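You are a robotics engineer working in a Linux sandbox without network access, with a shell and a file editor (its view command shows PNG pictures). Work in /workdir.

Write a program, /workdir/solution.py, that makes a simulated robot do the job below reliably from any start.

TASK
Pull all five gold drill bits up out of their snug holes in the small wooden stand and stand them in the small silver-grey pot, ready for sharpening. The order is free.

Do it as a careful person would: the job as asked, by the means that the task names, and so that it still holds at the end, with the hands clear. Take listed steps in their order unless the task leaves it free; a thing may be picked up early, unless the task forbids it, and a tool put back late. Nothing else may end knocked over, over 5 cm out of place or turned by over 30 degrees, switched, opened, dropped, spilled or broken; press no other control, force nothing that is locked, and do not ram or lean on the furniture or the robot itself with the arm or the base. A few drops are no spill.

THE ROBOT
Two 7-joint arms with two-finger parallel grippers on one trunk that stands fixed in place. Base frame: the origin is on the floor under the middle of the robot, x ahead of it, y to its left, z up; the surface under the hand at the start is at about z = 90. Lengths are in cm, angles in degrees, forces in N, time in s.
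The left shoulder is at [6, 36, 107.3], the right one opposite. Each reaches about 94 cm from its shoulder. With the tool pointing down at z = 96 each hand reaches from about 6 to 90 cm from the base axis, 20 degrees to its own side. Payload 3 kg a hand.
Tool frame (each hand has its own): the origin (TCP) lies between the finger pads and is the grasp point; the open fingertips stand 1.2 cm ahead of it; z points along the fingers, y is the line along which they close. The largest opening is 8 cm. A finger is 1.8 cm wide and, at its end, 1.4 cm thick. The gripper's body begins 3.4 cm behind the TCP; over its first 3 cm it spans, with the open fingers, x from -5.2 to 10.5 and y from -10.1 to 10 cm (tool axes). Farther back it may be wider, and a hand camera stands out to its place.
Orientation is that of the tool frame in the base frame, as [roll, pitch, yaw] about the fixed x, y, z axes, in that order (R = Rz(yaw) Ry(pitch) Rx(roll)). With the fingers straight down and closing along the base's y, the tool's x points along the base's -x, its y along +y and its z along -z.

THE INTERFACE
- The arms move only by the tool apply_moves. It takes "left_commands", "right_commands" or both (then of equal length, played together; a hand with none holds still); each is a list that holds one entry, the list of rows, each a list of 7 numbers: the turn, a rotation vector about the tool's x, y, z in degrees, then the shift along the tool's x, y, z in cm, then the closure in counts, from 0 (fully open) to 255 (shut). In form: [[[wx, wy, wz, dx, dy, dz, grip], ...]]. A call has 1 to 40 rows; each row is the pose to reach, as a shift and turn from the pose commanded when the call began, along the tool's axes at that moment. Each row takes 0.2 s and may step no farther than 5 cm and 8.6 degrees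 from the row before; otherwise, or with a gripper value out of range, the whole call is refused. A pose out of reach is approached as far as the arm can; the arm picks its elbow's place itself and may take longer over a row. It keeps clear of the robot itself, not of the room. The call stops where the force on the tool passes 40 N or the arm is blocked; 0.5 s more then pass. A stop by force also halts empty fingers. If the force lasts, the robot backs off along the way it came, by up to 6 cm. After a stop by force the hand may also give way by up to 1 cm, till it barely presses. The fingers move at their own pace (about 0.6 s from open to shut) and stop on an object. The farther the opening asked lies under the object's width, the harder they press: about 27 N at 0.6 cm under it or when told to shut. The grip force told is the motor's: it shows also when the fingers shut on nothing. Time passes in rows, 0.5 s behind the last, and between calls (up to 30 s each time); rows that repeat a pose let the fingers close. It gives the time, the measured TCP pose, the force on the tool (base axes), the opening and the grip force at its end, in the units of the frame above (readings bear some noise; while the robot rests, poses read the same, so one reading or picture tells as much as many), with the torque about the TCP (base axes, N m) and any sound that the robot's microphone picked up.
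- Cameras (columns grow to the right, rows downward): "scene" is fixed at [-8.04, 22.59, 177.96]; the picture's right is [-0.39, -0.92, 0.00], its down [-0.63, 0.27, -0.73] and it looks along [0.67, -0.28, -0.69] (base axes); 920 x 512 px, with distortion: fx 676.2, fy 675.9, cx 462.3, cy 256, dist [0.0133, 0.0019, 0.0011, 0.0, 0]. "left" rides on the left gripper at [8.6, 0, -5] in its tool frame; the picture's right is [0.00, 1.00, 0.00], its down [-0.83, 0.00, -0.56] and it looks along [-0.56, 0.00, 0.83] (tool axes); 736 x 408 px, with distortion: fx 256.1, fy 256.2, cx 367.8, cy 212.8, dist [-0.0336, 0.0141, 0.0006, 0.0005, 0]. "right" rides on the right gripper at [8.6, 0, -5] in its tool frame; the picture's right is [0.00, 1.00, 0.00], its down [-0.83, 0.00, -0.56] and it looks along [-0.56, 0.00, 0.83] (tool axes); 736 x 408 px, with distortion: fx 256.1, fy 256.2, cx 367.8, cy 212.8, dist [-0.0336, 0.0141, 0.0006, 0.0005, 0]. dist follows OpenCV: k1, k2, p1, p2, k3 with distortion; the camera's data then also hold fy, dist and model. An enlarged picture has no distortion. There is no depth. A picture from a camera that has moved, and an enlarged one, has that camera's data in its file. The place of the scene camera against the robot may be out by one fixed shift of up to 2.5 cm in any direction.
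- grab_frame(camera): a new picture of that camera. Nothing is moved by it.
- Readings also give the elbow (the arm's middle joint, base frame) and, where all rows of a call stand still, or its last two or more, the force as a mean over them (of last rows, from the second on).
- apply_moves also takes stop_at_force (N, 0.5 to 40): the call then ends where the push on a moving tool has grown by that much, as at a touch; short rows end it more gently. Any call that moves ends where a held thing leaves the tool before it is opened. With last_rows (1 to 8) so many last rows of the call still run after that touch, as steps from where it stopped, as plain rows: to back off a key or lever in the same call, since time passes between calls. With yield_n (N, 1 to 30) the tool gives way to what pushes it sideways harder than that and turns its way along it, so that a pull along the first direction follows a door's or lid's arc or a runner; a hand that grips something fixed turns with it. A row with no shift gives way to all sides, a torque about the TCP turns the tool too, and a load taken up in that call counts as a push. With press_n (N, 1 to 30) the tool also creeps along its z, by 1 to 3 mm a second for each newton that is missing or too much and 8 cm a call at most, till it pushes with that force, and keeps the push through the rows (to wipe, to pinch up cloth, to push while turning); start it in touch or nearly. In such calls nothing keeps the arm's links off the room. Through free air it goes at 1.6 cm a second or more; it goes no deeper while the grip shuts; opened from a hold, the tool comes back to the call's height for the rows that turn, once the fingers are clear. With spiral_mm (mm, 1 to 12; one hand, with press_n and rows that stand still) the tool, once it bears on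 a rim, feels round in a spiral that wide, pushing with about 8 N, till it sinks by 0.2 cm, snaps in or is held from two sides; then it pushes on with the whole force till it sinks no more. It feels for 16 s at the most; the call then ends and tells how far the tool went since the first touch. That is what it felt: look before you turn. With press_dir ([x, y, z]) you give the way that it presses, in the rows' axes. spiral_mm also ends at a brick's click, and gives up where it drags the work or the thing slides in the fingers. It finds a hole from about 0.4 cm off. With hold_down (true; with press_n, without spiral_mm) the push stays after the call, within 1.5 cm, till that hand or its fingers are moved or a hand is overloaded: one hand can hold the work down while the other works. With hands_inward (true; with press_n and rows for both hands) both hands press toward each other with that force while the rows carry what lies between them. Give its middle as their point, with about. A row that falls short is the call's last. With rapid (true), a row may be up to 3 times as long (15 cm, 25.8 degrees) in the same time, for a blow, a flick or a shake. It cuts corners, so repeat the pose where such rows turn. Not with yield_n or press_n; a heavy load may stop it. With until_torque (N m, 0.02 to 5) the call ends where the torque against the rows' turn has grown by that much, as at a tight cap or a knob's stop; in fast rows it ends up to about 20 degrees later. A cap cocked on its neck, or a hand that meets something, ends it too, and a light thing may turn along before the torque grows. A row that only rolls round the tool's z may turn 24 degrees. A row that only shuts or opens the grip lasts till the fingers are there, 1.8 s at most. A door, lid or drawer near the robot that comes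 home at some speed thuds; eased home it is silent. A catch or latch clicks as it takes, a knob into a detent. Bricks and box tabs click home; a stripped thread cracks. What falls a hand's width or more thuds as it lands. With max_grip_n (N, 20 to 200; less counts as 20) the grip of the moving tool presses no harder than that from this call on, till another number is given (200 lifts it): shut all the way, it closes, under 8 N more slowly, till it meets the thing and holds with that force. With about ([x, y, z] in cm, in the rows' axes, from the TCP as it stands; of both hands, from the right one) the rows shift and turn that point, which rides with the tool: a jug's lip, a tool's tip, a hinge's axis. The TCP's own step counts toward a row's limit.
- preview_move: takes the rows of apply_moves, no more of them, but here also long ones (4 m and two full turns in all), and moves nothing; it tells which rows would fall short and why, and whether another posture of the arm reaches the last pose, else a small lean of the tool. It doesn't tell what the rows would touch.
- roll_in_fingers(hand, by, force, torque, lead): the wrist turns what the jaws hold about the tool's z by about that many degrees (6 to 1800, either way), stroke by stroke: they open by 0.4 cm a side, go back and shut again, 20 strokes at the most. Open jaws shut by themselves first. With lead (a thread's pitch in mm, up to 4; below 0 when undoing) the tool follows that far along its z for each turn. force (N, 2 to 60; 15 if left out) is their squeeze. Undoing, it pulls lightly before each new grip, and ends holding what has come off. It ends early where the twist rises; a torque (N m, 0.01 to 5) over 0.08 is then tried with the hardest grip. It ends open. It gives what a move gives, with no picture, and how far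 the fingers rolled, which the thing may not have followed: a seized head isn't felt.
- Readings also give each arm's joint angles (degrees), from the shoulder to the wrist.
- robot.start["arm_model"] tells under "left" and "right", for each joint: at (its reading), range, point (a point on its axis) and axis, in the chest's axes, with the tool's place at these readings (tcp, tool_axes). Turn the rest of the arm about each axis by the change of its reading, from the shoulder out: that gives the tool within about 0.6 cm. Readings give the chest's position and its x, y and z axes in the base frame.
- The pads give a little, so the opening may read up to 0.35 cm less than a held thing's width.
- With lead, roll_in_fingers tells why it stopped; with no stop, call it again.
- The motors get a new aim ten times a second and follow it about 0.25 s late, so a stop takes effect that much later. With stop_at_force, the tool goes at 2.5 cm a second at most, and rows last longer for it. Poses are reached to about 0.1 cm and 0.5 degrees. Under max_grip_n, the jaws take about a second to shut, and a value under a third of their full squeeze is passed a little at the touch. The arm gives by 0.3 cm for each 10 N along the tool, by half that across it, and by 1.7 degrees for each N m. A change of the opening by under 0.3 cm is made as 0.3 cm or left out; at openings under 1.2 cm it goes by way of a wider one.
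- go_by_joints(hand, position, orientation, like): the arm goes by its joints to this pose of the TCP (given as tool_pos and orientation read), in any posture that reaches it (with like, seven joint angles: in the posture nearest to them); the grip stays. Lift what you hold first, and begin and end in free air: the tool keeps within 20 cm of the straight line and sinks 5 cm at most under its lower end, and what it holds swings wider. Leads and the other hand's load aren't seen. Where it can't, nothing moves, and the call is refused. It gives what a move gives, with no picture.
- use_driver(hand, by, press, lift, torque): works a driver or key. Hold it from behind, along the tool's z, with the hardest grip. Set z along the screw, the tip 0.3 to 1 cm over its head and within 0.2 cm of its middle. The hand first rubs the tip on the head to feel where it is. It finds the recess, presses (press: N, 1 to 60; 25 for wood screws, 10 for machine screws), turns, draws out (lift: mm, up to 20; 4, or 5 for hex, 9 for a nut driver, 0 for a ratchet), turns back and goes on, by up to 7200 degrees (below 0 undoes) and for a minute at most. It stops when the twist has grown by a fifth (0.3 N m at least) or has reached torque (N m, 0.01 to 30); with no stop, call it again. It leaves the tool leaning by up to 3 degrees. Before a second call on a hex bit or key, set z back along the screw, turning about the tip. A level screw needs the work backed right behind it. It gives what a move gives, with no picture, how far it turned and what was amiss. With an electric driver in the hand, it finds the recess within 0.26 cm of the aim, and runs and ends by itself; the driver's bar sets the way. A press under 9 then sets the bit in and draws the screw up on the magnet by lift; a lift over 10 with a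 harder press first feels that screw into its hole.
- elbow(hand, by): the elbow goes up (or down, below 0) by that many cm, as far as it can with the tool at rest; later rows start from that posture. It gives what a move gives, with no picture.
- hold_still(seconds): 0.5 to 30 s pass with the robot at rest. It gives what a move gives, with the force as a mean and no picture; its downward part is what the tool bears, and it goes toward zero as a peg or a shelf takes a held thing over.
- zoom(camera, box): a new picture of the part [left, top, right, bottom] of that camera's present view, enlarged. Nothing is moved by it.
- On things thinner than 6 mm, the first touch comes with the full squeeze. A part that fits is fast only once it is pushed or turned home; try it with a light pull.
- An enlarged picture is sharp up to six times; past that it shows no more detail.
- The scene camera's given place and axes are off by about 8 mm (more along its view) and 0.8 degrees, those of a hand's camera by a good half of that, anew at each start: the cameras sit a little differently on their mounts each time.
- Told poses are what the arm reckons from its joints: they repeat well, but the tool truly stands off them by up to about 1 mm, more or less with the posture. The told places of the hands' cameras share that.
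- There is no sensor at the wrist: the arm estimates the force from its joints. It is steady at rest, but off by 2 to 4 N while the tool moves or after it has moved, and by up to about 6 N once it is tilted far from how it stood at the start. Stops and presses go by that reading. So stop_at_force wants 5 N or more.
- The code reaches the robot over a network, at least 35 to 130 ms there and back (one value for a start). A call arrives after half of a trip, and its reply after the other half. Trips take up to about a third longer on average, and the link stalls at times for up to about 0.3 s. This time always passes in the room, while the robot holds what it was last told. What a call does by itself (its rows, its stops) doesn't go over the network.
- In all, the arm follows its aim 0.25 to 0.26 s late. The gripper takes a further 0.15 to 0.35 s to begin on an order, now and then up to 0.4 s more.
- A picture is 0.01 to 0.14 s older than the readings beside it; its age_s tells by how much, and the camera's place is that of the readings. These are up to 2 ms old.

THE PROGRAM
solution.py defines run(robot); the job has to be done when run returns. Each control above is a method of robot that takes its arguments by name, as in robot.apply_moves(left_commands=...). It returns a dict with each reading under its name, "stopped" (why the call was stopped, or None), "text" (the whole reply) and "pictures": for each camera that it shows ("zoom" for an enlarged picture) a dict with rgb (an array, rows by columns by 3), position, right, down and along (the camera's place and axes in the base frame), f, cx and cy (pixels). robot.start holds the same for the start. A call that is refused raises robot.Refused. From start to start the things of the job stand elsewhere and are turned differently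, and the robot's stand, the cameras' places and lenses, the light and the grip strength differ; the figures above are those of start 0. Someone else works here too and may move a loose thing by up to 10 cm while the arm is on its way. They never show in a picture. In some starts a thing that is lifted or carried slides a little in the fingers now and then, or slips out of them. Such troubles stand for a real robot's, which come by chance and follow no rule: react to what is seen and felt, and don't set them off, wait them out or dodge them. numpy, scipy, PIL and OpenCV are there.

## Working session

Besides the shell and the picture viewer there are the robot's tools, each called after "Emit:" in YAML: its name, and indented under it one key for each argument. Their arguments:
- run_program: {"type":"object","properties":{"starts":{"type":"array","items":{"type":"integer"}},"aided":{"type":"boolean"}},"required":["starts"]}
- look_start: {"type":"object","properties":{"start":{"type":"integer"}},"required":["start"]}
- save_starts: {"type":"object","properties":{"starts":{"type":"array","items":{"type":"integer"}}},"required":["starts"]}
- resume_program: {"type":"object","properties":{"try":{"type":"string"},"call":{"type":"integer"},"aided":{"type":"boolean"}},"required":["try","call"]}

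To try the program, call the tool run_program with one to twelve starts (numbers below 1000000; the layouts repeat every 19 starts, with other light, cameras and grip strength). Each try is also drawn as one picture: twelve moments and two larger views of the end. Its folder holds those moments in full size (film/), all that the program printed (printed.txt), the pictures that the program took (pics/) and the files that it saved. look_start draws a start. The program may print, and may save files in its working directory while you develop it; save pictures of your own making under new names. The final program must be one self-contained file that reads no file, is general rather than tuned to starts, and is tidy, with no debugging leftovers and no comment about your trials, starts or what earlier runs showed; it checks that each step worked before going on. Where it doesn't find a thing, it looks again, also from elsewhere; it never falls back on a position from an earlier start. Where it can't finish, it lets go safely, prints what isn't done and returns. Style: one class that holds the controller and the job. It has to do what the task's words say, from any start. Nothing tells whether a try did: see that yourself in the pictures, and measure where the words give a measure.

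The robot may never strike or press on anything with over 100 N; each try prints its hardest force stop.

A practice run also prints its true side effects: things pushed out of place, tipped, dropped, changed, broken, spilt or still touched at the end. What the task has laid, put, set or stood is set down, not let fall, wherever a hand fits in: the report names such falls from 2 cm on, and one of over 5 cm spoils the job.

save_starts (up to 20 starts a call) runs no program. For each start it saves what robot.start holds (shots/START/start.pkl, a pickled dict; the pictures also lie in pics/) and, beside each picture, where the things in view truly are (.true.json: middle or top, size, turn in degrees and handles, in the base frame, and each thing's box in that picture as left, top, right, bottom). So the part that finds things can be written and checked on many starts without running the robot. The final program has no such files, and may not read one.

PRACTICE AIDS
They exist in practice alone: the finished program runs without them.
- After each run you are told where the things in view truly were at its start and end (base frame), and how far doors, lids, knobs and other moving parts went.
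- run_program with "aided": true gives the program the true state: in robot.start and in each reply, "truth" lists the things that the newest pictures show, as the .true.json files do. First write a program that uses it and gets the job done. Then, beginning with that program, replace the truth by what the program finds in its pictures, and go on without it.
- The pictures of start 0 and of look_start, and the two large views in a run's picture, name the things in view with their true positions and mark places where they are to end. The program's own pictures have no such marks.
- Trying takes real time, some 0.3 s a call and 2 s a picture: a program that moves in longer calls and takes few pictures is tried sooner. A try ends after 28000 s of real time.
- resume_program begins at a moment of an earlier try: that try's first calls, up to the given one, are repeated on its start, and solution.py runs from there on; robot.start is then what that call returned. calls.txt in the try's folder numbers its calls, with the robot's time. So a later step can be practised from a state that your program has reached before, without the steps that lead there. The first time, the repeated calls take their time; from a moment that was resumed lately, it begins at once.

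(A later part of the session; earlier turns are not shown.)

View /tmp/m_scene_0.png

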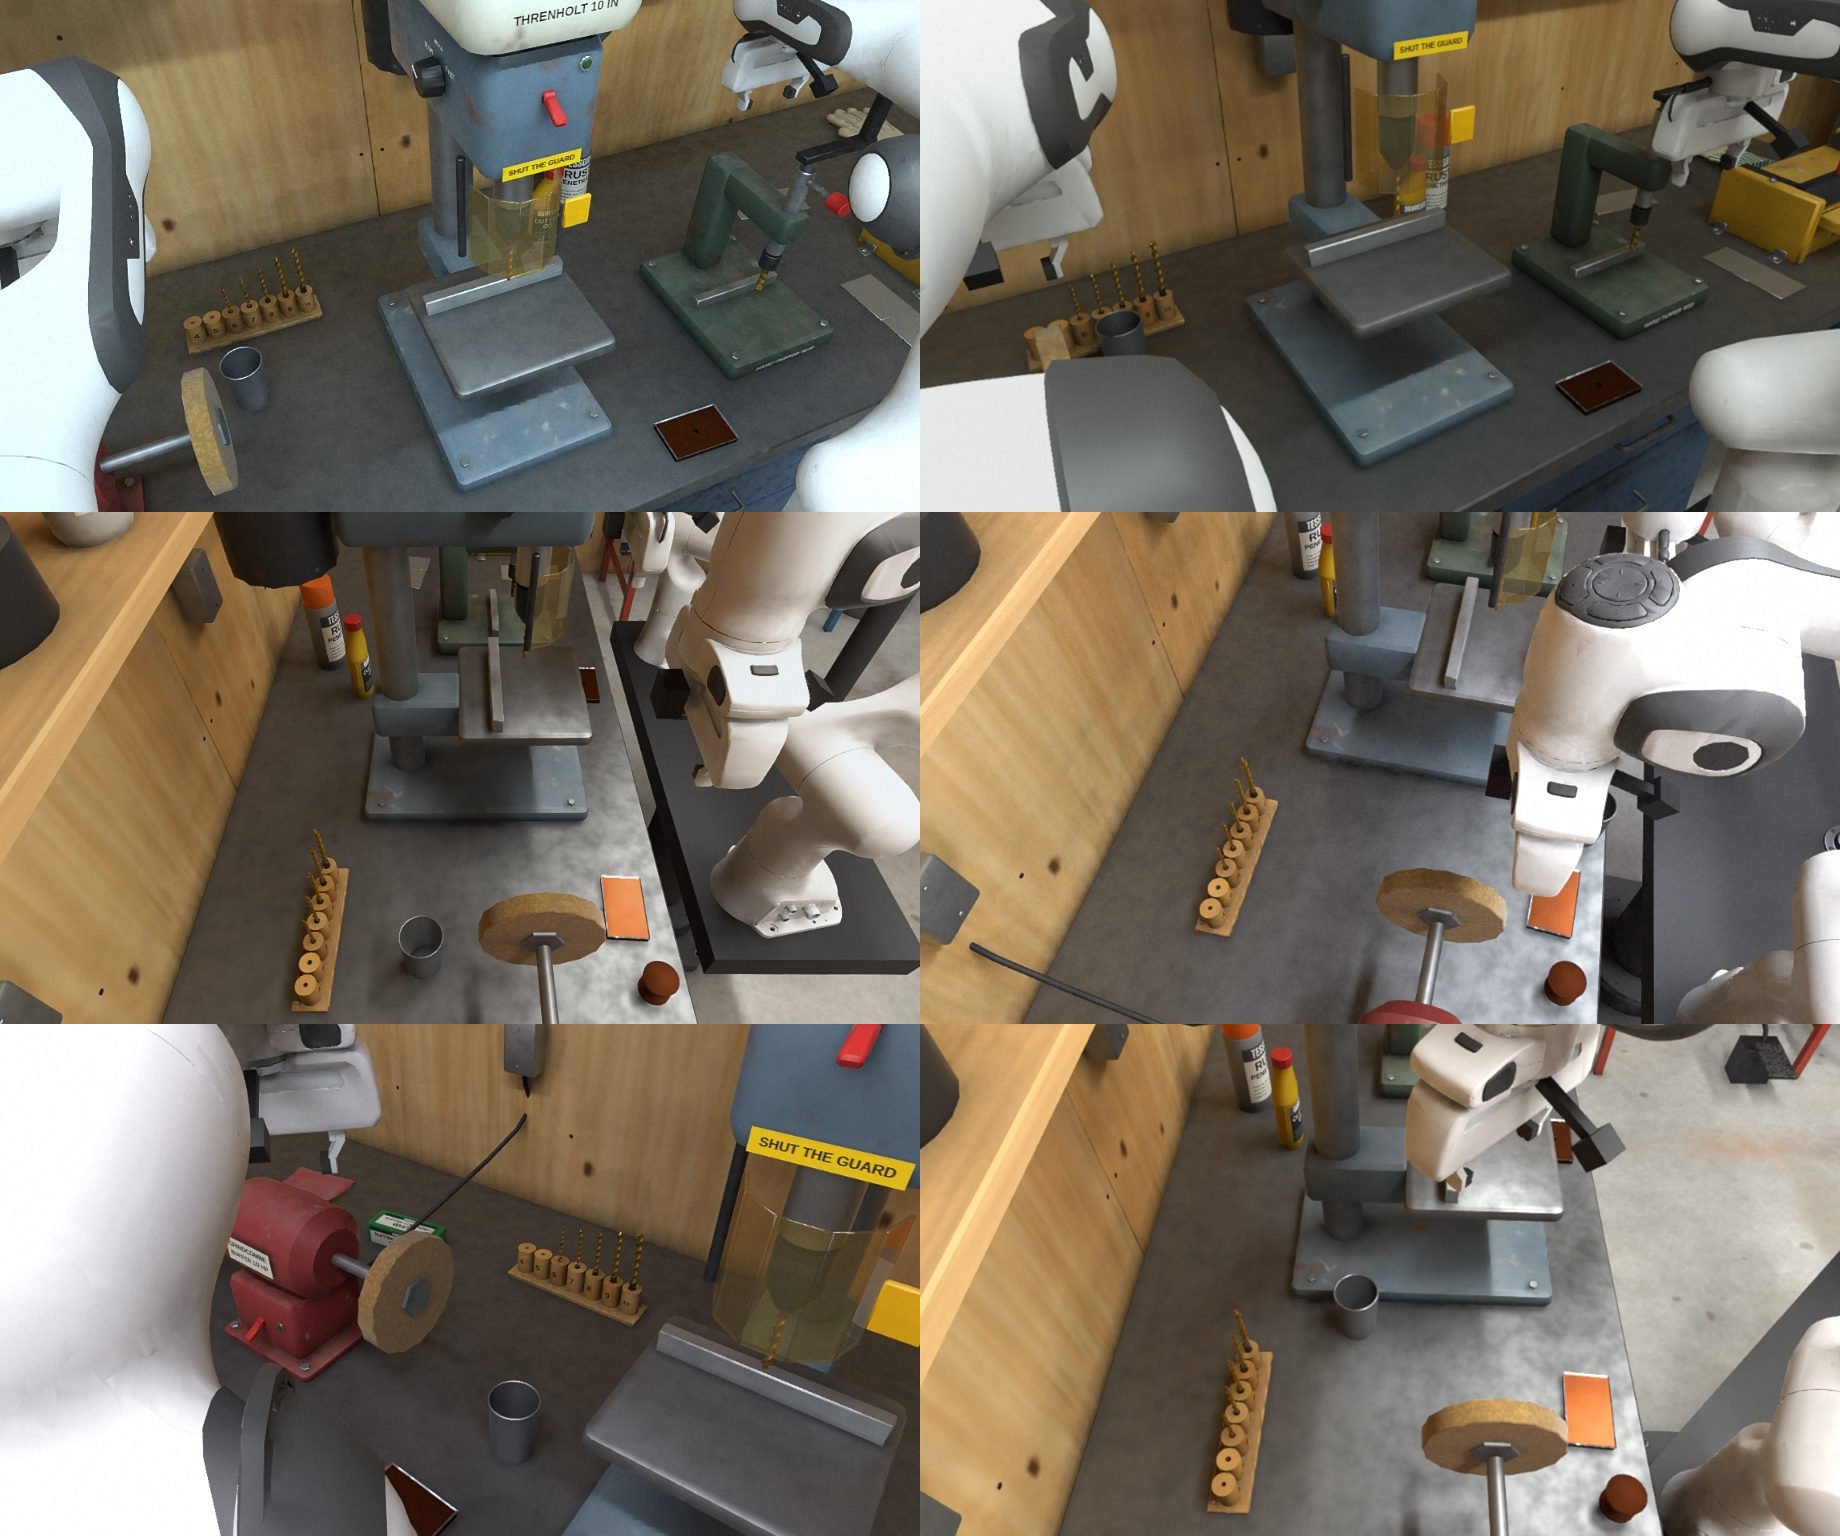

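View /tmp/m_scene_6.png

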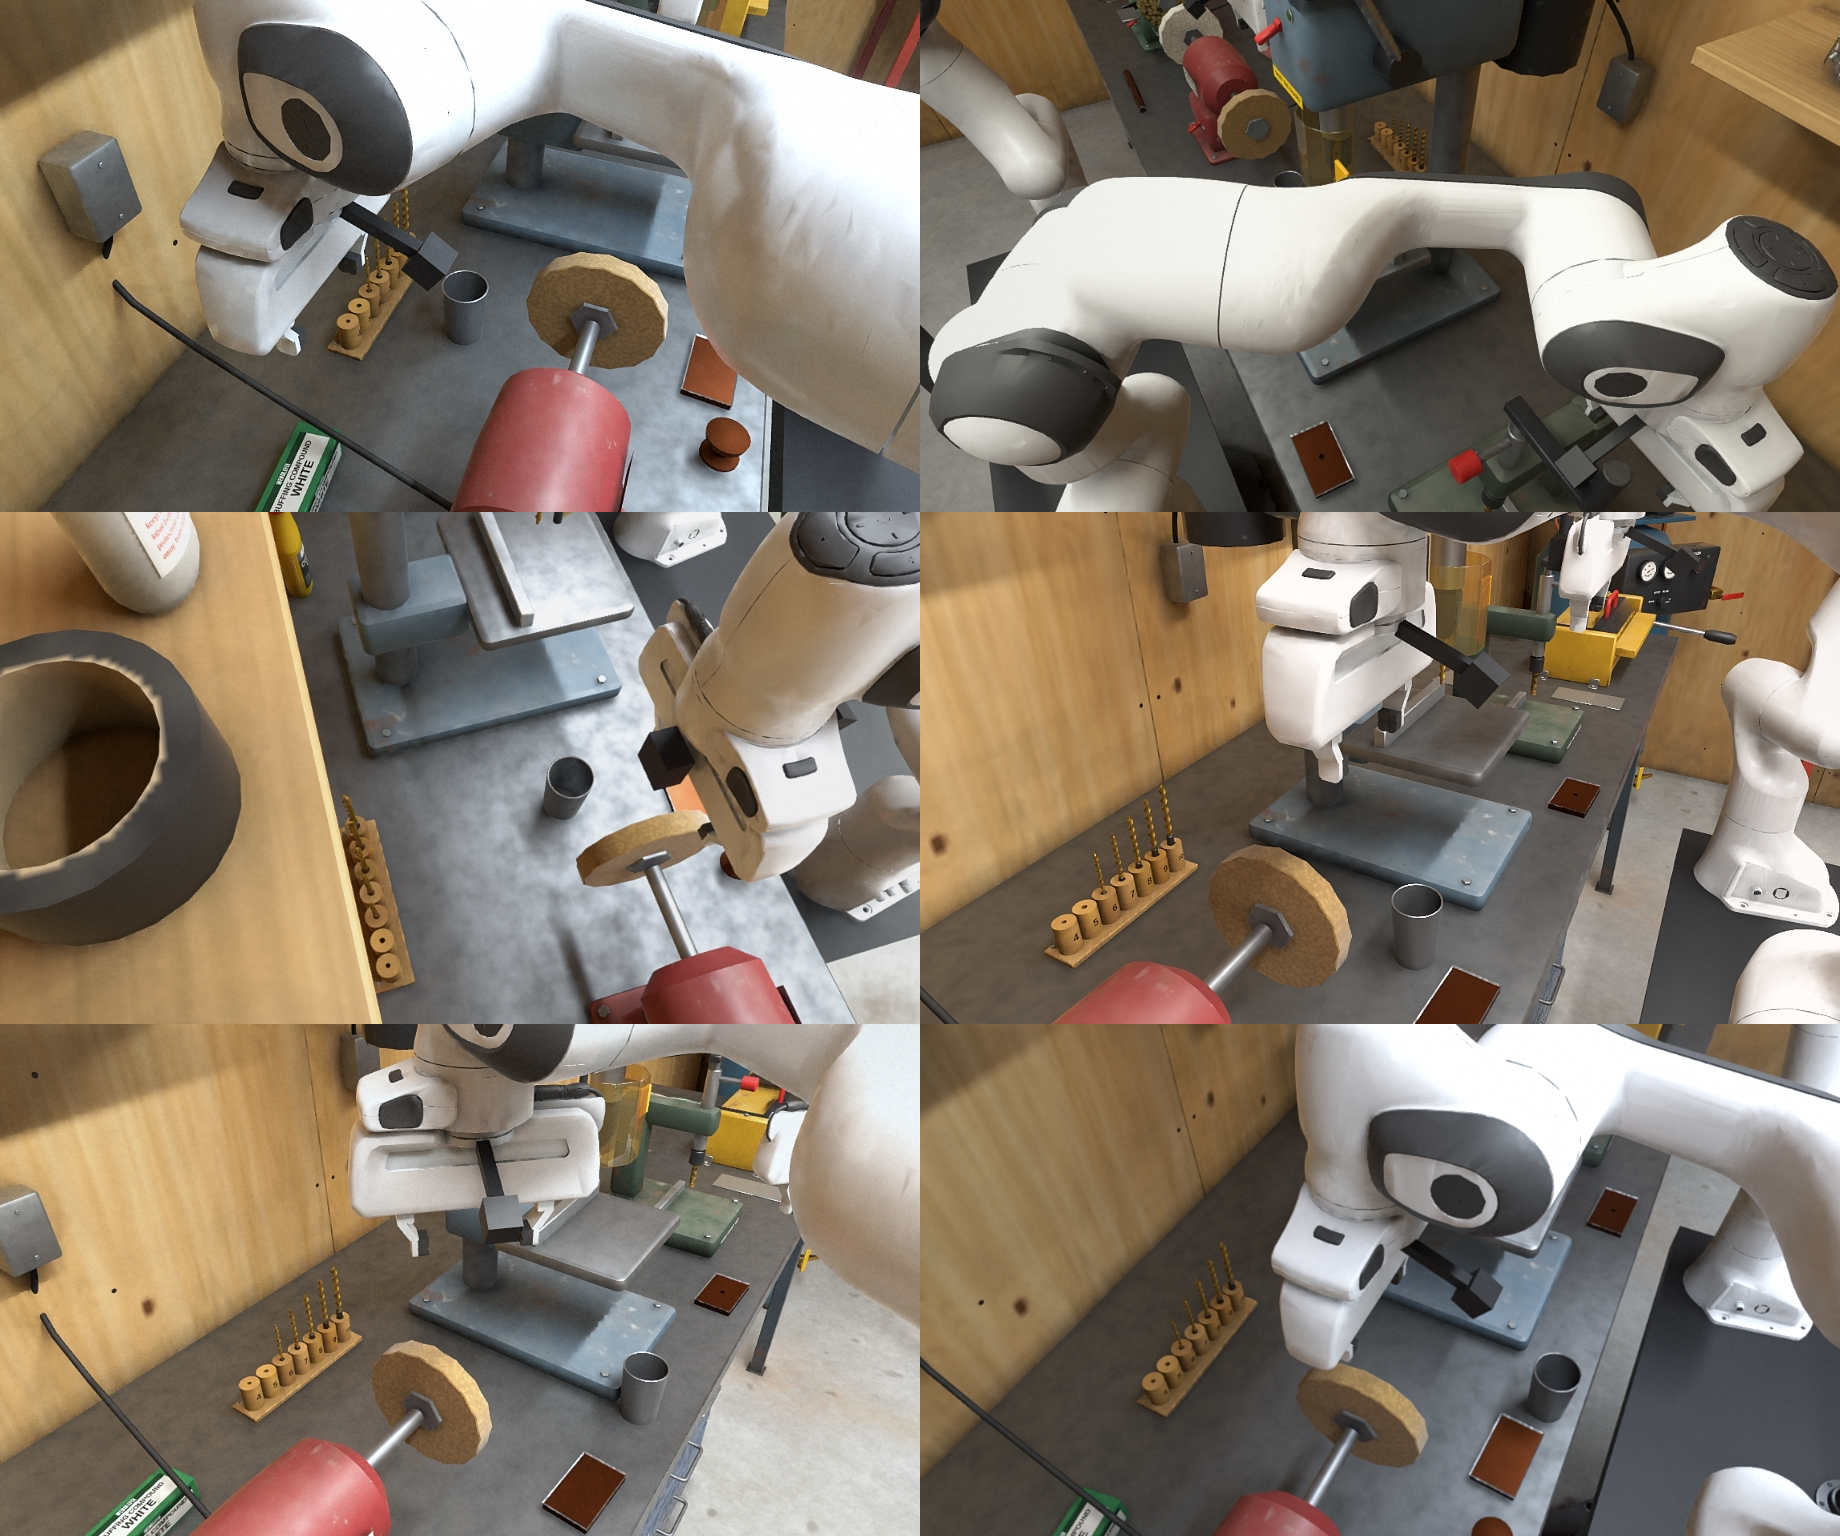

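View /tmp/m_scene_12.png

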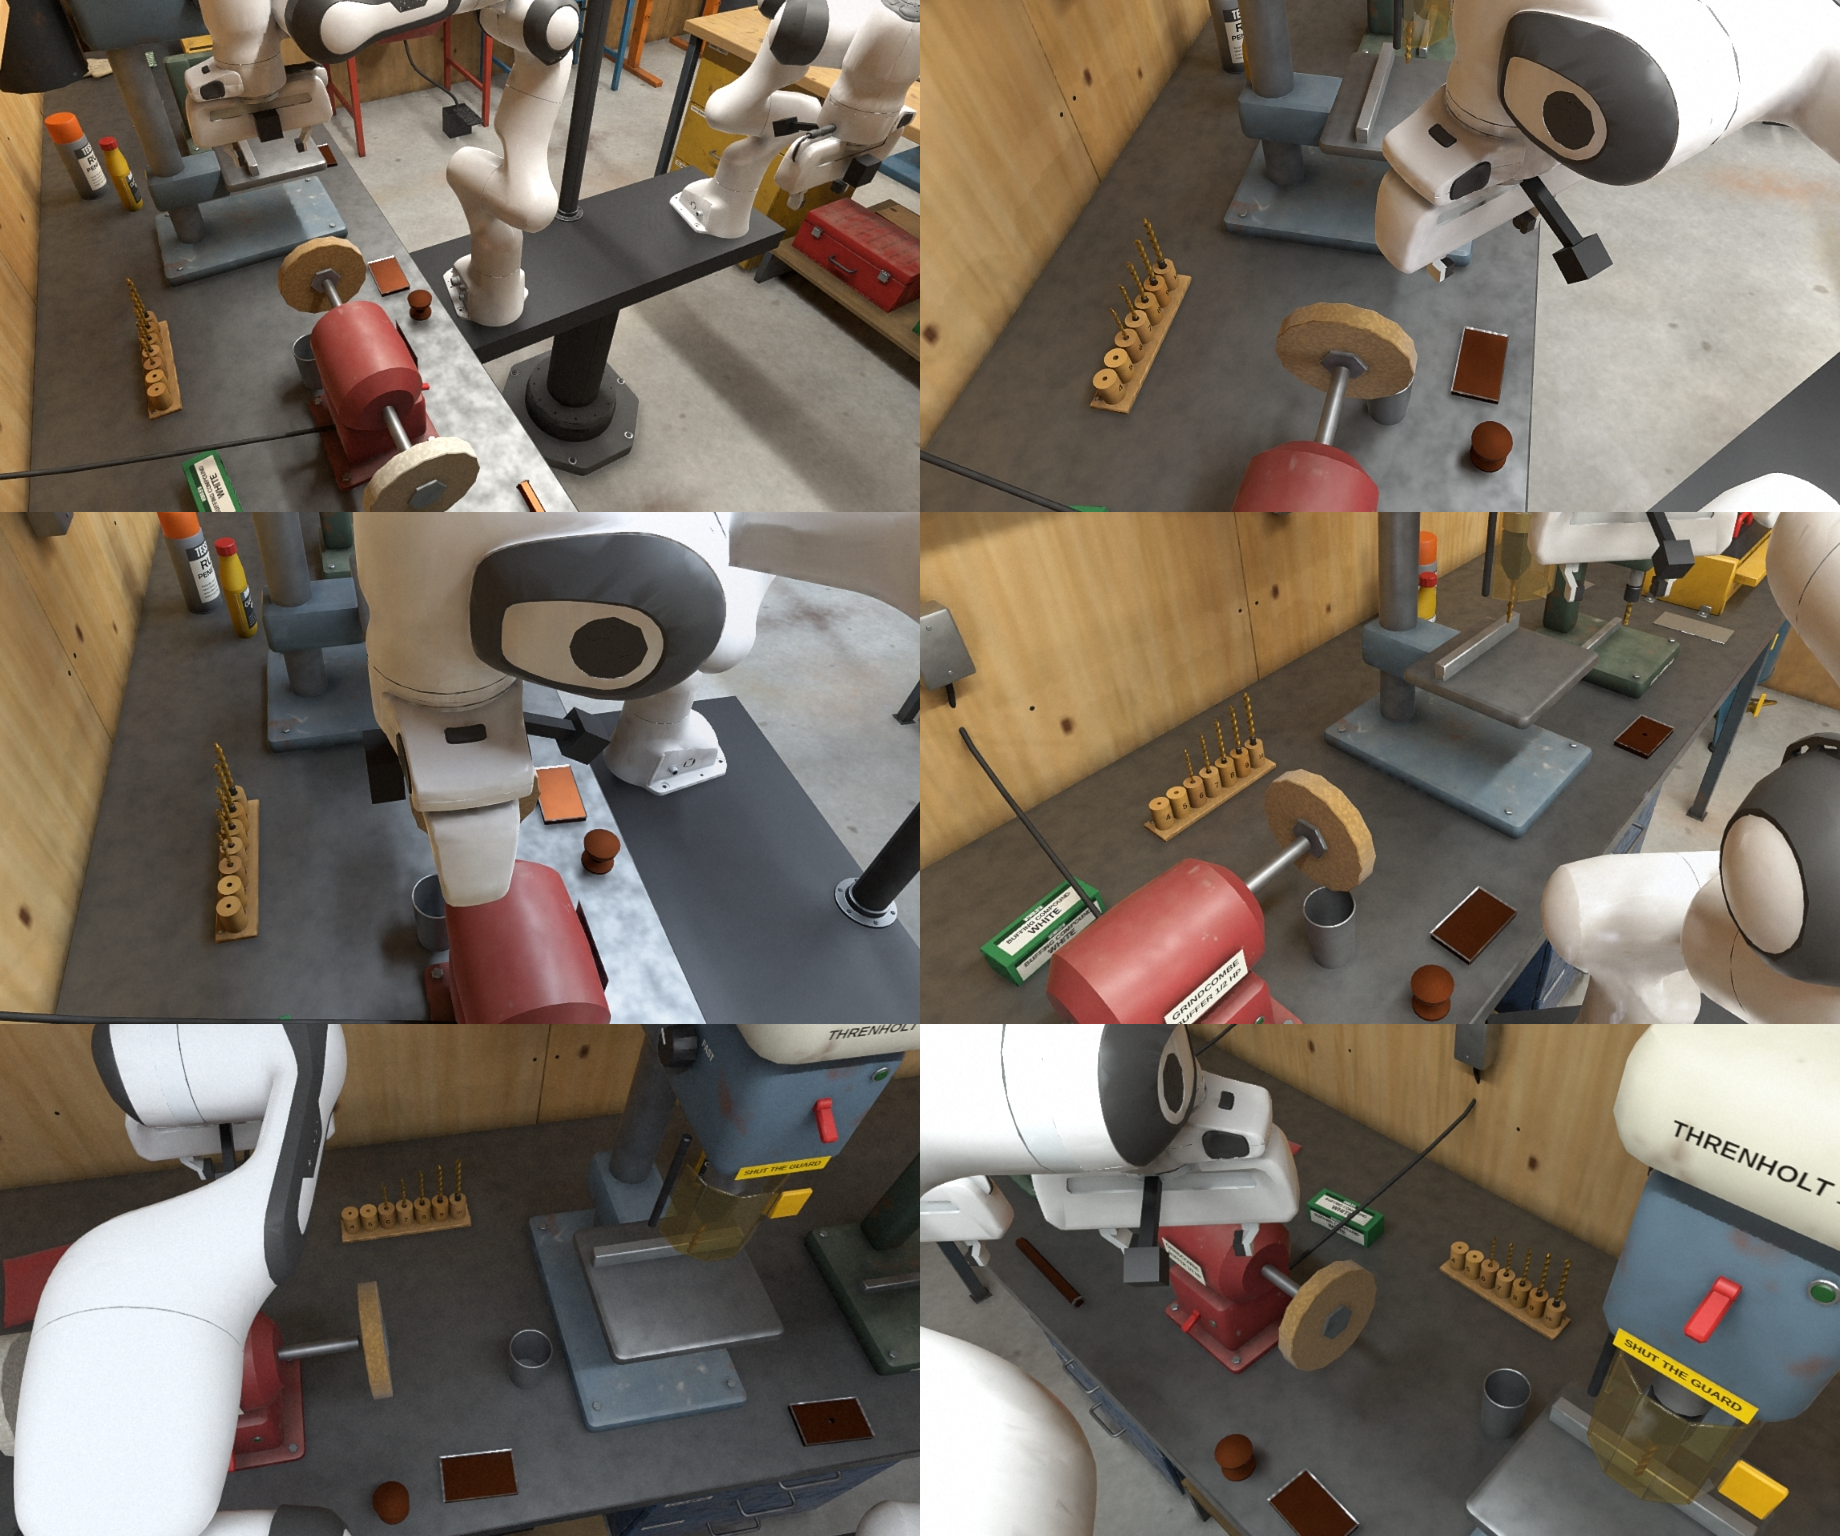

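```bash
cd /workdir; cat > summ2.py <<'E'
import pickle,json,sys,numpy as np
allo={}
for i in range(19):
    s=pickle.load(open(f'shots/{i}/start.pkl','rb'))
    th={}
    seen={}
    for c in ('scene','left','right'):
        for t in json.load(open(f'shots/{i}/pics/000_{c}.true.json'))['things']:
            th[(t['name'],tuple(t['centre']))]=t
            if 'box' in t and t['name'] in('drill bit','brush pot'): seen.setdefault(c,[]).append(t['name'][0])
    bits=sorted([t for t in th.values() if t['name']=='drill bit'],key=lambda t:t['size'][0])
    o=np.array(bits[2]['centre'][:2]); v=np.array(bits[0]['centre'][:2])-bits[4]['centre'][:2]; v/=np.linalg.norm(v); u=np.array([v[1],-v[0]])
    F=lambda p:np.round([(np.array(p[:2])-o)@u,(np.array(p[:2])-o)@v],1)
    pot=[t for t in th.values() if t['name']=='brush pot'][0]
    print(i,'yaw',round(np.degrees(np.arctan2(u[1],u[0]))),'pot',F(pot['centre']),'Lsh',F([6,36]),'Rsh',F([6,-36]),'L',F(s['left_tool_pos']),s['left_tool_pos'][2],'R',F(s['right_tool_pos']),s['right_tool_pos'][2],{k:''.join(sorted(x)) for k,x in seen.items()})
    for t in th.values(): allo.setdefault(t['name'],set()).add((tuple(np.round(F(t['centre']))),t['centre'][2],str(t.get('size')),str(t.get('handles') and [tuple(F(h))+(h[2],) for h in t['handles']])[:0]))
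for k,v in allo.items():
    if k!='brush pot': print(k,[(float(a[0][0]),float(a[0][1]),a[1],a[2]) for a in v])
E
python3 summ2.py
```

```text
0 yaw 0 pot [-14.5   5.8] Lsh [-69.  12.] Rsh [-69. -60.] L [-29.1  17.5] 130.29 R [ -9.3 -86.6] 117.6 {'scene': 'bddddd', 'left': 'bddddd'}
1 yaw 0 pot [-9.2  1.9] Lsh [-69.  17.] Rsh [-69. -55.] L [-28.9  12.7] 120.57 R [-41.8 -69.5] 117.61 {'scene': 'bddddd', 'left': 'bddddd'}
2 yaw 0 pot [-15.1   7.1] Lsh [-74. -13.] Rsh [-74. -85.] L [-44.8  -1.5] 126.87 R [-47.  -42.4] 123.86 {'scene': 'bddddd', 'left': 'bddddd', 'right': 'bdd'}
3 yaw 0 pot [-48.2 -12.8] Lsh [-74.   7.] Rsh [-74. -65.] L [-37.4   6.1] 123.24 R [-46.5 -31.2] 120.13 {'scene': 'bddddd', 'left': 'bddddd', 'right': 'bdd'}
4 yaw -45 pot [-31.   -5.9] Lsh [-116.2   45.7] Rsh [-65.3  -5.2] L [-53.7  53.8] 123.67 R [-41.9  13.9] 126.92 {'scene': 'bddddd', 'right': 'bddddd'}
5 yaw 45 pot [-14.1 -13.2] Lsh [-65.3   7.2] Rsh [-116.2  -43.7] L [-28.   -7.9] 129.91 R [-57.6 -44.8] 127.16 {'scene': 'bddddd', 'left': 'bddddd'}
6 yaw 0 pot [-12.9   4. ] Lsh [-69.  52.] Rsh [-69. -20.] L [-10.5  30.9] 120.79 R [-30.7 -10.3] 130.16 {'scene': 'bddddd', 'left': 'bddddd', 'right': 'bddddd'}
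7 yaw 0 pot [-28.2  -0.3] Lsh [-69.  22.] Rsh [-69. -50.] L [-26.4  14.2] 122.75 R [-23.  -78.5] 120.29 {'scene': 'bddddd', 'left': 'bddddd'}
8 yaw 0 pot [-27.7  -3.5] Lsh [-69.  12.] Rsh [-69. -60.] L [-29.1  10. ] 124.5 R [ -5.6 -60. ] 116.64 {'scene': 'bddddd', 'left': 'bddddd'}
9 yaw 0 pot [-37.2  -6.7] Lsh [-74.   7.] Rsh [-74. -65.] L [-38.2   7.6] 126.0 R [-46.7 -33.4] 127.13 {'scene': 'bddddd', 'left': 'bddddd', 'right': 'b'}
10 yaw 45 pot [-44.9 -17.6] Lsh [-70.2  22.6] Rsh [-121.4  -28. ] L [-36.1  10.7] 129.69 R [-58.3 -32.1] 121.0 {'scene': 'bddddd', 'left': 'bddddd', 'right': 'bdd'}
11 yaw 0 pot [-47.2 -10.5] Lsh [-69.  12.] Rsh [-69. -60.] L [-30.8   9. ] 124.58 R [ -5.5 -60. ] 116.64 {'scene': 'bddddd', 'left': 'ddddd'}
12 yaw -90 pot [-24.5  17.6] Lsh [-141.    2.] Rsh [-69.   2.] L [-99.9  44.3] 123.51 R [-27.    2.9] 127.53 {'scene': 'bddddd', 'right': 'ddddd'}
13 yaw 45 pot [-34.   7.] Lsh [-65.3  27.2] Rsh [-116.2  -23.7] L [-42.3   8.3] 124.8 R [-60.4 -28.1] 124.7 {'scene': 'bddddd', 'left': 'bdddd', 'right': 'bddddd'}
14 yaw 0 pot [-24.2  17.6] Lsh [-69.  52.] Rsh [-69. -20.] L [-23.3  28.9] 126.58 R [-35.8 -12.7] 120.88 {'scene': 'bddddd', 'left': 'bddddd', 'right': 'bdddd'}
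15 yaw 45 pot [-33.6  12.5] Lsh [-65.2  -3.1] Rsh [-115.9  -54.4] L [-46.4 -21.2] 128.67 R [-60.7 -47.4] 127.99 {'scene': 'bddddd', 'left': 'bddddd'}
16 yaw 0 pot [-31.1 -10.9] Lsh [-69.  22.] Rsh [-69. -50.] L [-16.5  20.5] 126.45 R [-43.2 -66.8] 117.55 {'scene': 'bddddd', 'left': 'bddddd', 'right': 'bdd'}
17 yaw -45 pot [-19.1 -10.3] Lsh [-121.2   40.7] Rsh [-70.3 -10.2] L [-60.   38.5] 120.02 R [-45.3   9.4] 130.08 {'scene': 'bddddd', 'right': 'bddddd'}
18 yaw 0 pot [-19.9  11.9] Lsh [-74.   7.] Rsh [-74. -65.] L [-36.2  11.8] 122.5 R [-46.5 -31.8] 123.95 {'scene': 'bddddd', 'left': 'bddddd', 'right': 'bdd'}
drill bit [(0.0, -3.0, 97.1, '[0.9, 0.9, 12.7]'), (0.0, 0.0, 96.7, '[0.8, 0.8, 11.9]'), (0.0, 6.0, 95.9, '[0.6, 0.6, 10.3]'), (0.0, 3.0, 96.3, '[0.7, 0.7, 11.1]'), (0.0, -6.0, 97.5, '[1.0, 1.0, 13.5]')]
tapper crank [(-32.0, -76.0, 120.0, 'None'), (-32.0, -77.0, 120.0, 'None')]
sisal buffing wheel [(-30.0, 10.0, 106.0, 'None')]
tapper spindle [(-32.0, -72.0, 115.1, 'None')]
tapper slider [(-33.0, -72.0, 115.6, 'None'), (-32.0, -72.0, 115.6, 'None')]
aluminum strip [(-7.0, -95.0, 90.1, '[7.0, 9.0, 0.3]'), (-36.0, -97.0, 90.1, '[7.0, 9.0, 0.3]')]
second strip end [(-8.0, -102.0, 90.1, 'None')]
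spray can [(8.0, -61.0, 100.0, '[6.2, 6.2, 20.0]')]
buffing machine switch [(-39.0, 31.0, 95.2, 'None')]
drill press speed dial [(-25.0, -22.0, 143.0, 'None')]
drilled steel plate [(-46.0, -52.0, 90.5, '[10.0, 6.0, 1.0]')]
strip end [(-43.0, -97.0, 90.1, 'None')]
drill press chuck [(-30.0, -29.0, 125.9, 'None')]
chuck guard [(-32.0, -29.0, 127.3, 'None'), (-33.0, -29.0, 127.3, 'None')]
drill press quill [(-30.0, -29.0, 136.0, 'None')]
plain steel plate [(-45.0, -1.0, 90.5, '[10.0, 6.0, 1.0]')]
door knob [(-47.0, 11.0, 92.4, '[4.8, 4.6, 4.8]')]
cotton buffing wheel [(-30.0, 52.0, 106.0, 'None')]
hex bar [(-46.0, 61.0, 90.9, '[20.0, 2.0, 1.7]')]
wire wheel [(-30.0, 74.0, 106.0, 'None')]
compound box [(-5.0, 33.0, 92.0, '[13.0, 5.0, 4.0]')]
shop rag [(-2.0, 61.0, 90.3, 'None')]
oil bottle [(0.0, -51.0, 98.5, '[6.0, 4.2, 17.0]')]
drill press switch [(-38.0, -29.0, 144.2, 'None')]
```

View /tmp/m_left_0.png

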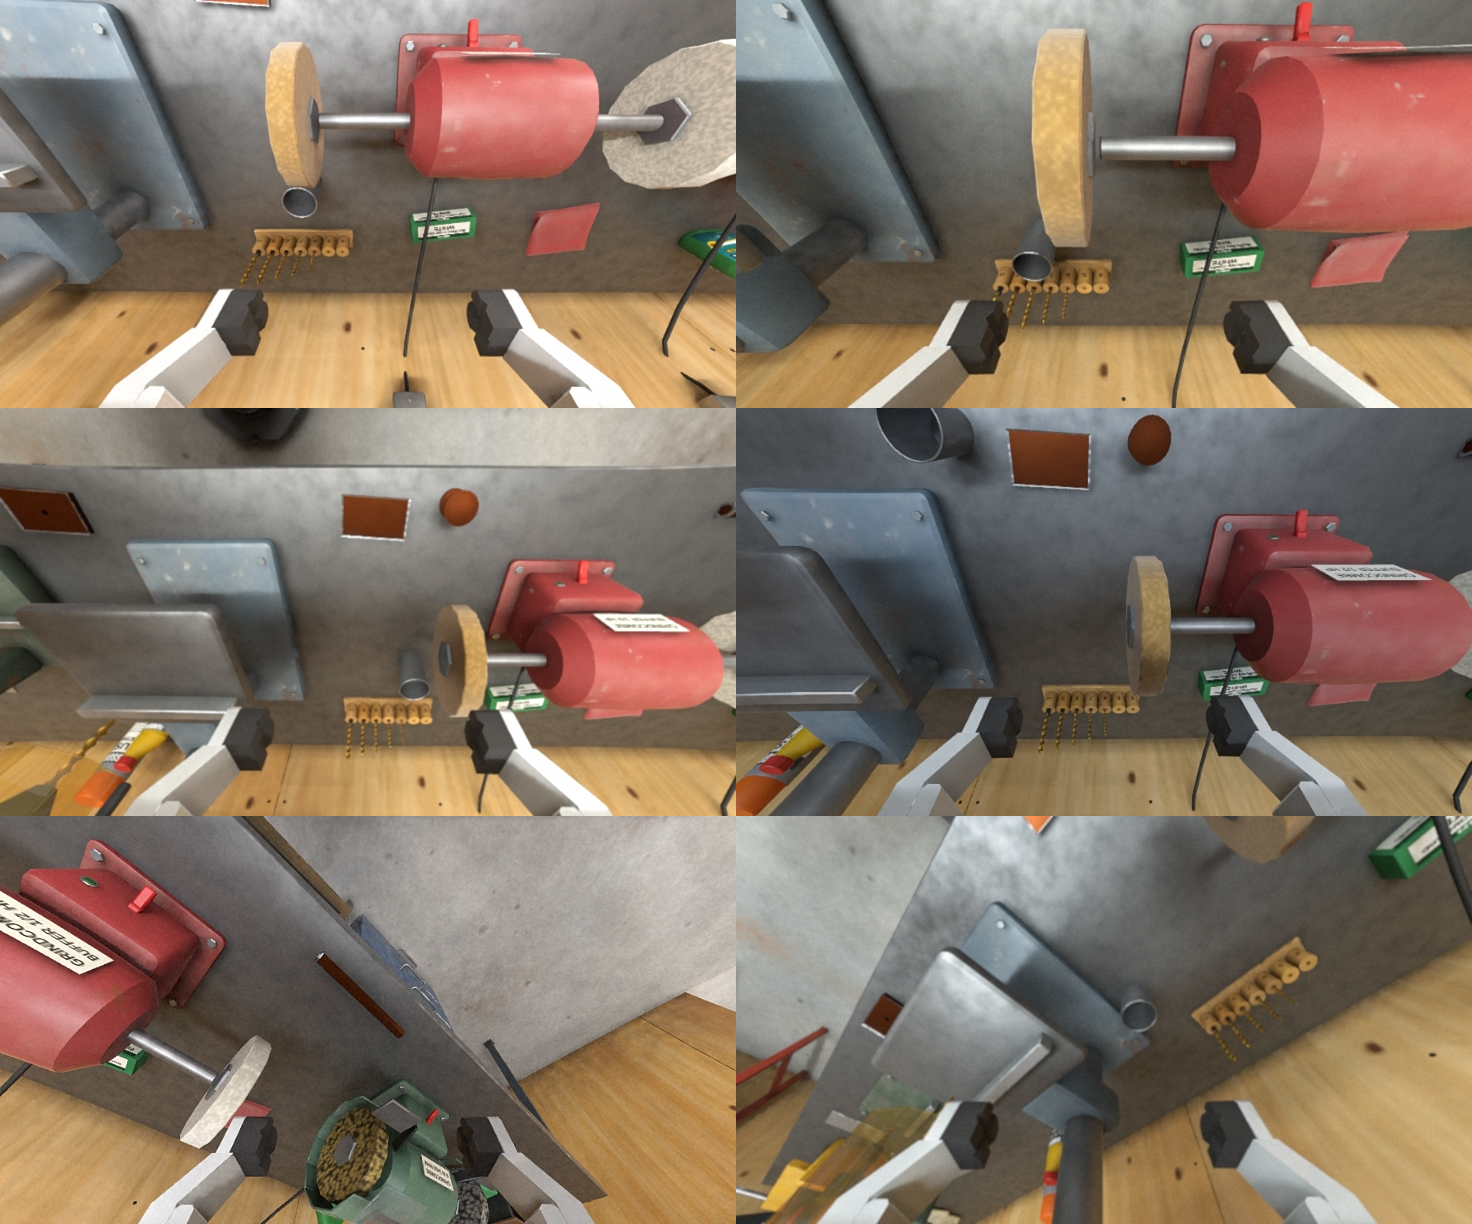

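Emit:
save_starts:
  starts: [19,20,21,22,23,24,25,26,27,28,29,30,31,32,33,34,35,36,37]

```text
shots/19: start.pkl, pics/000_scene.true.json, pics/000_right.true.json, pics/000_left.true.json
shots/20: start.pkl, pics/000_scene.true.json, pics/000_right.true.json, pics/000_left.true.json
shots/21: start.pkl, pics/000_scene.true.json, pics/000_right.true.json, pics/000_left.true.json
shots/22: start.pkl, pics/000_scene.true.json, pics/000_right.true.json, pics/000_left.true.json
shots/23: start.pkl, pics/000_scene.true.json, pics/000_right.true.json, pics/000_left.true.json
shots/24: start.pkl, pics/000_scene.true.json, pics/000_right.true.json, pics/000_left.true.json
shots/25: start.pkl, pics/000_scene.true.json, pics/000_right.true.json, pics/000_left.true.json
shots/26: start.pkl, pics/000_scene.true.json, pics/000_right.true.json, pics/000_left.true.json
shots/27: start.pkl, pics/000_scene.true.json, pics/000_right.true.json, pics/000_left.true.json
shots/28: start.pkl, pics/000_scene.true.json, pics/000_right.true.json, pics/000_left.true.json
shots/29: start.pkl, pics/000_scene.true.json, pics/000_right.true.json, pics/000_left.true.json
shots/30: start.pkl, pics/000_scene.true.json, pics/000_right.true.json, pics/000_left.true.json
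shots/31: start.pkl, pics/000_scene.true.json, pics/000_right.true.json, pics/000_left.true.json
shots/32: start.pkl, pics/000_scene.true.json, pics/000_right.true.json, pics/000_left.true.json
shots/33: start.pkl, pics/000_scene.true.json, pics/000_right.true.json, pics/000_left.true.json
shots/34: start.pkl, pics/000_scene.true.json, pics/000_right.true.json, pics/000_left.true.json
shots/35: start.pkl, pics/000_scene.true.json, pics/000_right.true.json, pics/000_left.true.json
shots/36: start.pkl, pics/000_scene.true.json, pics/000_right.true.json, pics/000_left.true.json
shots/37: start.pkl, pics/000_scene.true.json, pics/000_right.true.json, pics/000_left.true.json
```

```bash
cd /workdir; cat > cams.py <<'E'
import pickle,json,numpy as np
from scipy.spatial.transform import Rotation as Ro
np.set_printoptions(precision=2,suppress=True,linewidth=200)
for i in range(38):
    s=pickle.load(open(f'shots/{i}/start.pkl','rb'))
    pot=[t['centre'] for t in json.load(open(f'shots/{i}/pics/000_scene.true.json'))['things'] if 'pot' in t['name']]
    out=[]
    for h in ('left','right'):
        R=Ro.from_euler('xyz',s[h+'_orientation'],degrees=True).as_matrix(); p=np.array(s[h+'_tool_pos']); c=s['pictures'][h]
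        out.append(f"{R.T@(c['position']-p)} {R.T@c['along']} f{c['f']:.0f} {c['rgb'].shape[:2]} {c['model']}")
    c=s['pictures']['scene']
    print(i,pot,out[0],'' if out[0][-28:]==out[1][-28:] else out[1],'| scene',c['position'],c['f'],c['rgb'].shape[:2],c['model'],s['left_tool_pos'])
E
python3 cams.py
```

```text
0 [[60.5, 29.8, 94.3]] [ 8.65  0.02 -5.04] [-0.56 -0.    0.83] f256 (408, 736) radial  | scene [ -8.04  22.59 177.96] 676.2 (512, 920) radial [45.93, 41.45, 130.29]
1 [[65.8, 20.9, 94.3]] [ 8.53 -0.02 -5.02] [-0.56 -0.    0.83] f256 (408, 736) radial  | scene [-13.77  27.07 155.04] 676.2 (512, 920) radial [46.13, 31.73, 120.57]
2 [[64.9, 56.1, 94.3]] [ 8.65 -0.05 -5.04] [-0.56  0.    0.83] f256 (408, 736) radial  | scene [ 58.07  87.5  170.24] 575.6 (512, 920) radial [35.22, 47.47, 126.87]
3 [[31.8, 16.2, 94.3]] [ 8.7  -0.02 -5.04] [-0.56 -0.    0.83] f256 (408, 736) radial  | scene [ 48.48  68.34 179.76] 676.2 (512, 920) radial [42.6, 35.09, 123.24]
4 [[29.8, -60.7, 94.3]] [ 8.55  0.01 -5.02] [-0.56  0.    0.83] f256 (408, 736) radial  | scene [-19.86 -48.75 155.84] 676.2 (512, 920) radial [55.97, -2.45, 123.67]
5 [[56.7, 57.8, 94.3]] [ 8.61 -0.09 -5.01] [-0.56  0.    0.83] f256 (408, 736) radial  | scene [ 17.79  88.82 173.77] 676.2 (512, 920) radial [43.07, 51.71, 129.91]
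6 [[62.1, -12.0, 94.3]] [ 8.59 -0.05 -5.04] [-0.56  0.    0.83] f256 (408, 736) radial  | scene [ 41.31  46.25 158.88] 676.2 (512, 920) radial [64.48, 14.92, 120.79]
7 [[46.8, 13.7, 94.3]] [ 8.57 -0.01 -5.06] [-0.56  0.    0.83] f256 (408, 736) radial  | scene [ 18.37 -73.96 177.07] 581.2 (512, 920) radial [48.63, 28.25, 122.75]
8 [[47.3, 20.5, 94.3]] [ 8.69  0.01 -5.03] [-0.56 -0.    0.83] f256 (408, 736) radial  | scene [ 69.65  51.55 176.34] 676.2 (512, 920) radial [45.91, 34.03, 124.5]
9 [[42.8, 22.3, 94.3]] [ 8.65  0.06 -5.01] [-0.56  0.    0.83] f256 (408, 736) radial  | scene [ 18.04  79.06 151.37] 676.2 (512, 920) radial [41.8, 36.59, 126.0]
10 [[52.3, 25.7, 94.3]] [ 8.59 -0.01 -5.02] [-0.56 -0.    0.83] f256 (408, 736) radial  | scene [ -9.78  60.91 160.35] 676.2 (512, 920) radial [38.46, 51.86, 129.69]
11 [[27.8, 13.5, 94.3]] [ 8.7   0.   -5.02] [-0.56  0.    0.83] f256 (408, 736) radial  | scene [ 26.24  66.22 172.84] 676.2 (512, 920) radial [44.19, 33.0, 124.58]
12 [[21.6, -80.5, 94.3]] [ 8.68 -0.05 -5.04] [-0.56 -0.    0.83] f256 (408, 736) radial  | scene [ 90.43 -87.68 176.98] 602.7 (512, 920) radial [48.27, -5.06, 123.51]
13 [[42.4, 43.8, 94.3]] [ 8.61  0.08 -5.02] [-0.56  0.    0.83] f256 (408, 736) radial  | scene [  8.91  68.59 167.88] 676.2 (512, 920) radial [35.61, 38.89, 124.8]
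14 [[50.8, 1.6, 94.3]] [ 8.56  0.03 -5.03] [-0.56  0.    0.83] f256 (408, 736) radial  | scene [ 57.74  42.53 165.19] 676.2 (512, 920) radial [51.7, 12.9, 126.58]
15 [[17.5, 69.4, 94.3]] [ 8.64 -0.05 -5.  ] [-0.56  0.    0.83] f256 (408, 736) radial  | scene [-32.87  67.84 160.99] 676.2 (512, 920) radial [32.13, 36.37, 128.67]
16 [[43.9, 3.1, 94.3]] [ 8.54 -0.02 -5.02] [-0.56  0.    0.83] f256 (408, 736) radial  | scene [  4.41  20.08 184.62] 676.2 (512, 920) radial [58.47, 34.47, 126.45]
17 [[42.1, -72.3, 94.3]] [ 8.68  0.01 -5.02] [-0.56  0.    0.83] f256 (408, 736) radial  | scene [ -6.28 -54.71 171.98] 676.2 (512, 920) radial [47.68, -8.85, 120.02]
18 [[60.1, 40.9, 94.3]] [ 8.67  0.02 -5.03] [-0.56 -0.    0.83] f256 (408, 736) radial  | scene [ 61.16  82.82 157.33] 676.2 (512, 920) radial [43.82, 40.84, 122.5]
19 [[60.5, 29.8, 94.3]] [ 8.65 -0.07 -5.06] [-0.56  0.    0.83] f256 (408, 736) radial  | scene [ 65.57  50.16 183.91] 676.2 (512, 920) radial [43.97, 37.51, 127.29]
20 [[65.8, 20.9, 94.3]] [ 8.64 -0.04 -5.  ] [-0.56 -0.    0.83] f256 (408, 736) radial  | scene [ 48.4   79.64 152.69] 676.2 (512, 920) radial [54.28, 41.64, 127.53]
21 [[64.9, 56.1, 94.3]] [ 8.61  0.09 -5.04] [-0.56 -0.    0.83] f256 (408, 736) radial  | scene [ 11.34  83.97 156.78] 676.2 (512, 920) radial [45.85, 49.47, 129.38]
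22 [[31.8, 16.2, 94.3]] [ 8.71  0.04 -4.93] [-0.56 -0.    0.83] f256 (408, 736) radial  | scene [  8.94  89.06 152.51] 676.2 (512, 920) radial [47.01, 49.37, 129.55]
23 [[29.8, -60.7, 94.3]] [ 8.63 -0.03 -5.05] [-0.56  0.    0.83] f256 (408, 736) radial  | scene [ -8.27 -54.45 172.53] 676.2 (512, 920) radial [48.37, -3.94, 121.87]
24 [[56.7, 57.8, 94.3]] [ 8.57 -0.03 -5.03] [-0.56  0.    0.83] f256 (408, 736) radial  | scene [ 13.88  80.58 177.27] 676.2 (512, 920) radial [31.12, 43.97, 130.1]
25 [[62.1, -12.0, 94.3]] [ 8.63 -0.01 -4.95] [-0.56 -0.    0.83] f256 (408, 736) radial  | scene [ 67.44  33.92 169.34] 676.2 (512, 920) radial [52.69, 14.66, 126.39]
26 [[46.8, 13.7, 94.3]] [ 8.6  -0.09 -5.02] [-0.56 -0.    0.83] f256 (408, 736) radial  | scene [-17.43  30.68 215.8 ] 676.2 (512, 920) radial [53.22, 39.45, 123.59]
27 [[47.3, 20.5, 94.3]] [ 8.5  -0.03 -5.02] [-0.56  0.    0.83] f256 (408, 736) radial  | scene [ 49.34  64.67 168.73] 676.2 (512, 920) radial [42.21, 39.13, 129.91]
28 [[42.8, 22.3, 94.3]] [ 8.67  0.02 -5.  ] [-0.56 -0.    0.83] f256 (408, 736) radial  | scene [ 70.06  70.38 170.04] 645.5 (512, 920) radial [41.7, 43.23, 120.7]
29 [[52.3, 25.7, 94.3]] [ 8.62  0.06 -5.01] [-0.56 -0.    0.83] f256 (408, 736) radial  | scene [ 89.41 -10.8  155.1 ] 676.2 (512, 920) radial [19.22, 75.84, 121.7]
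30 [[27.8, 13.5, 94.3]] [ 8.56 -0.06 -5.01] [-0.56  0.    0.83] f256 (408, 736) radial  | scene [ 64.75  49.45 185.48] 541.3 (512, 920) radial [45.72, 40.57, 125.87]
31 [[21.6, -80.5, 94.3]] [ 8.56  0.08 -5.04] [-0.56  0.    0.83] f256 (408, 736) radial  | scene [ -16.53 -106.02  189.26] 396.9 (512, 920) radial [55.87, -3.48, 123.23]
32 [[42.4, 43.8, 94.3]] [ 8.61 -0.04 -4.98] [-0.56  0.    0.83] f256 (408, 736) radial  | scene [ -1.27  90.92 198.35] 676.2 (512, 920) radial [38.59, 55.11, 127.09]
33 [[50.8, 1.6, 94.3]] [ 8.62  0.11 -5.03] [-0.56 -0.    0.83] f256 (408, 736) radial  | scene [ 46.88  45.53 168.74] 676.2 (512, 920) radial [54.08, 15.48, 123.06]
34 [[17.4, 69.4, 94.3]] [ 8.55 -0.07 -5.05] [-0.56  0.    0.83] f256 (408, 736) radial  | scene [-29.62  33.47 158.85] 676.2 (512, 920) radial [30.88, 43.96, 123.51]
35 [[43.9, 3.1, 94.3]] [ 8.65  0.06 -5.03] [-0.56  0.    0.83] f256 (408, 736) radial  | scene [ 64.7   54.91 170.14] 676.2 (512, 920) radial [46.84, 26.65, 124.65]
36 [[42.2, -72.3, 94.3]] [ 8.55 -0.01 -5.04] [-0.56  0.    0.83] f256 (408, 736) radial  | scene [111.07  -8.31 153.72] 676.2 (512, 920) radial [47.93, -7.6, 121.77]
37 [[60.1, 40.9, 94.3]] [ 8.56  0.04 -5.01] [-0.56  0.    0.83] f256 (408, 736) radial  | scene [ 53.87  90.05 157.18] 676.2 (512, 920) radial [48.49, 50.37, 126.95]
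```

```bash
cd /workdir; python3 -c "
from PIL import Image
def crop(i,b,c='scene',s=2): 
    im=Image.open(f'shots/{i}/pics/000_{c}.png').crop(b); return im.resize((im.width*s,im.height*s),Image.LANCZOS)
M=Image.new('RGB',(1600,1100))
M.paste(crop(14,(330,130,650,400)),(0,0))
M.paste(crop(2,(610,60,880,330)),(640,0))
M.paste(crop(9,(310,0,610,280)),(0,540))
M.paste(crop(9,(110,260,290,460),s=3),(600,500))
M.paste(crop(9,(450,360,540,470),s=5),(1150,540))
M.paste(crop(4,(470,370,560,470),s=4),(1200,0))
M.save('/tmp/a.png')
"
```

```text
(no output)
```

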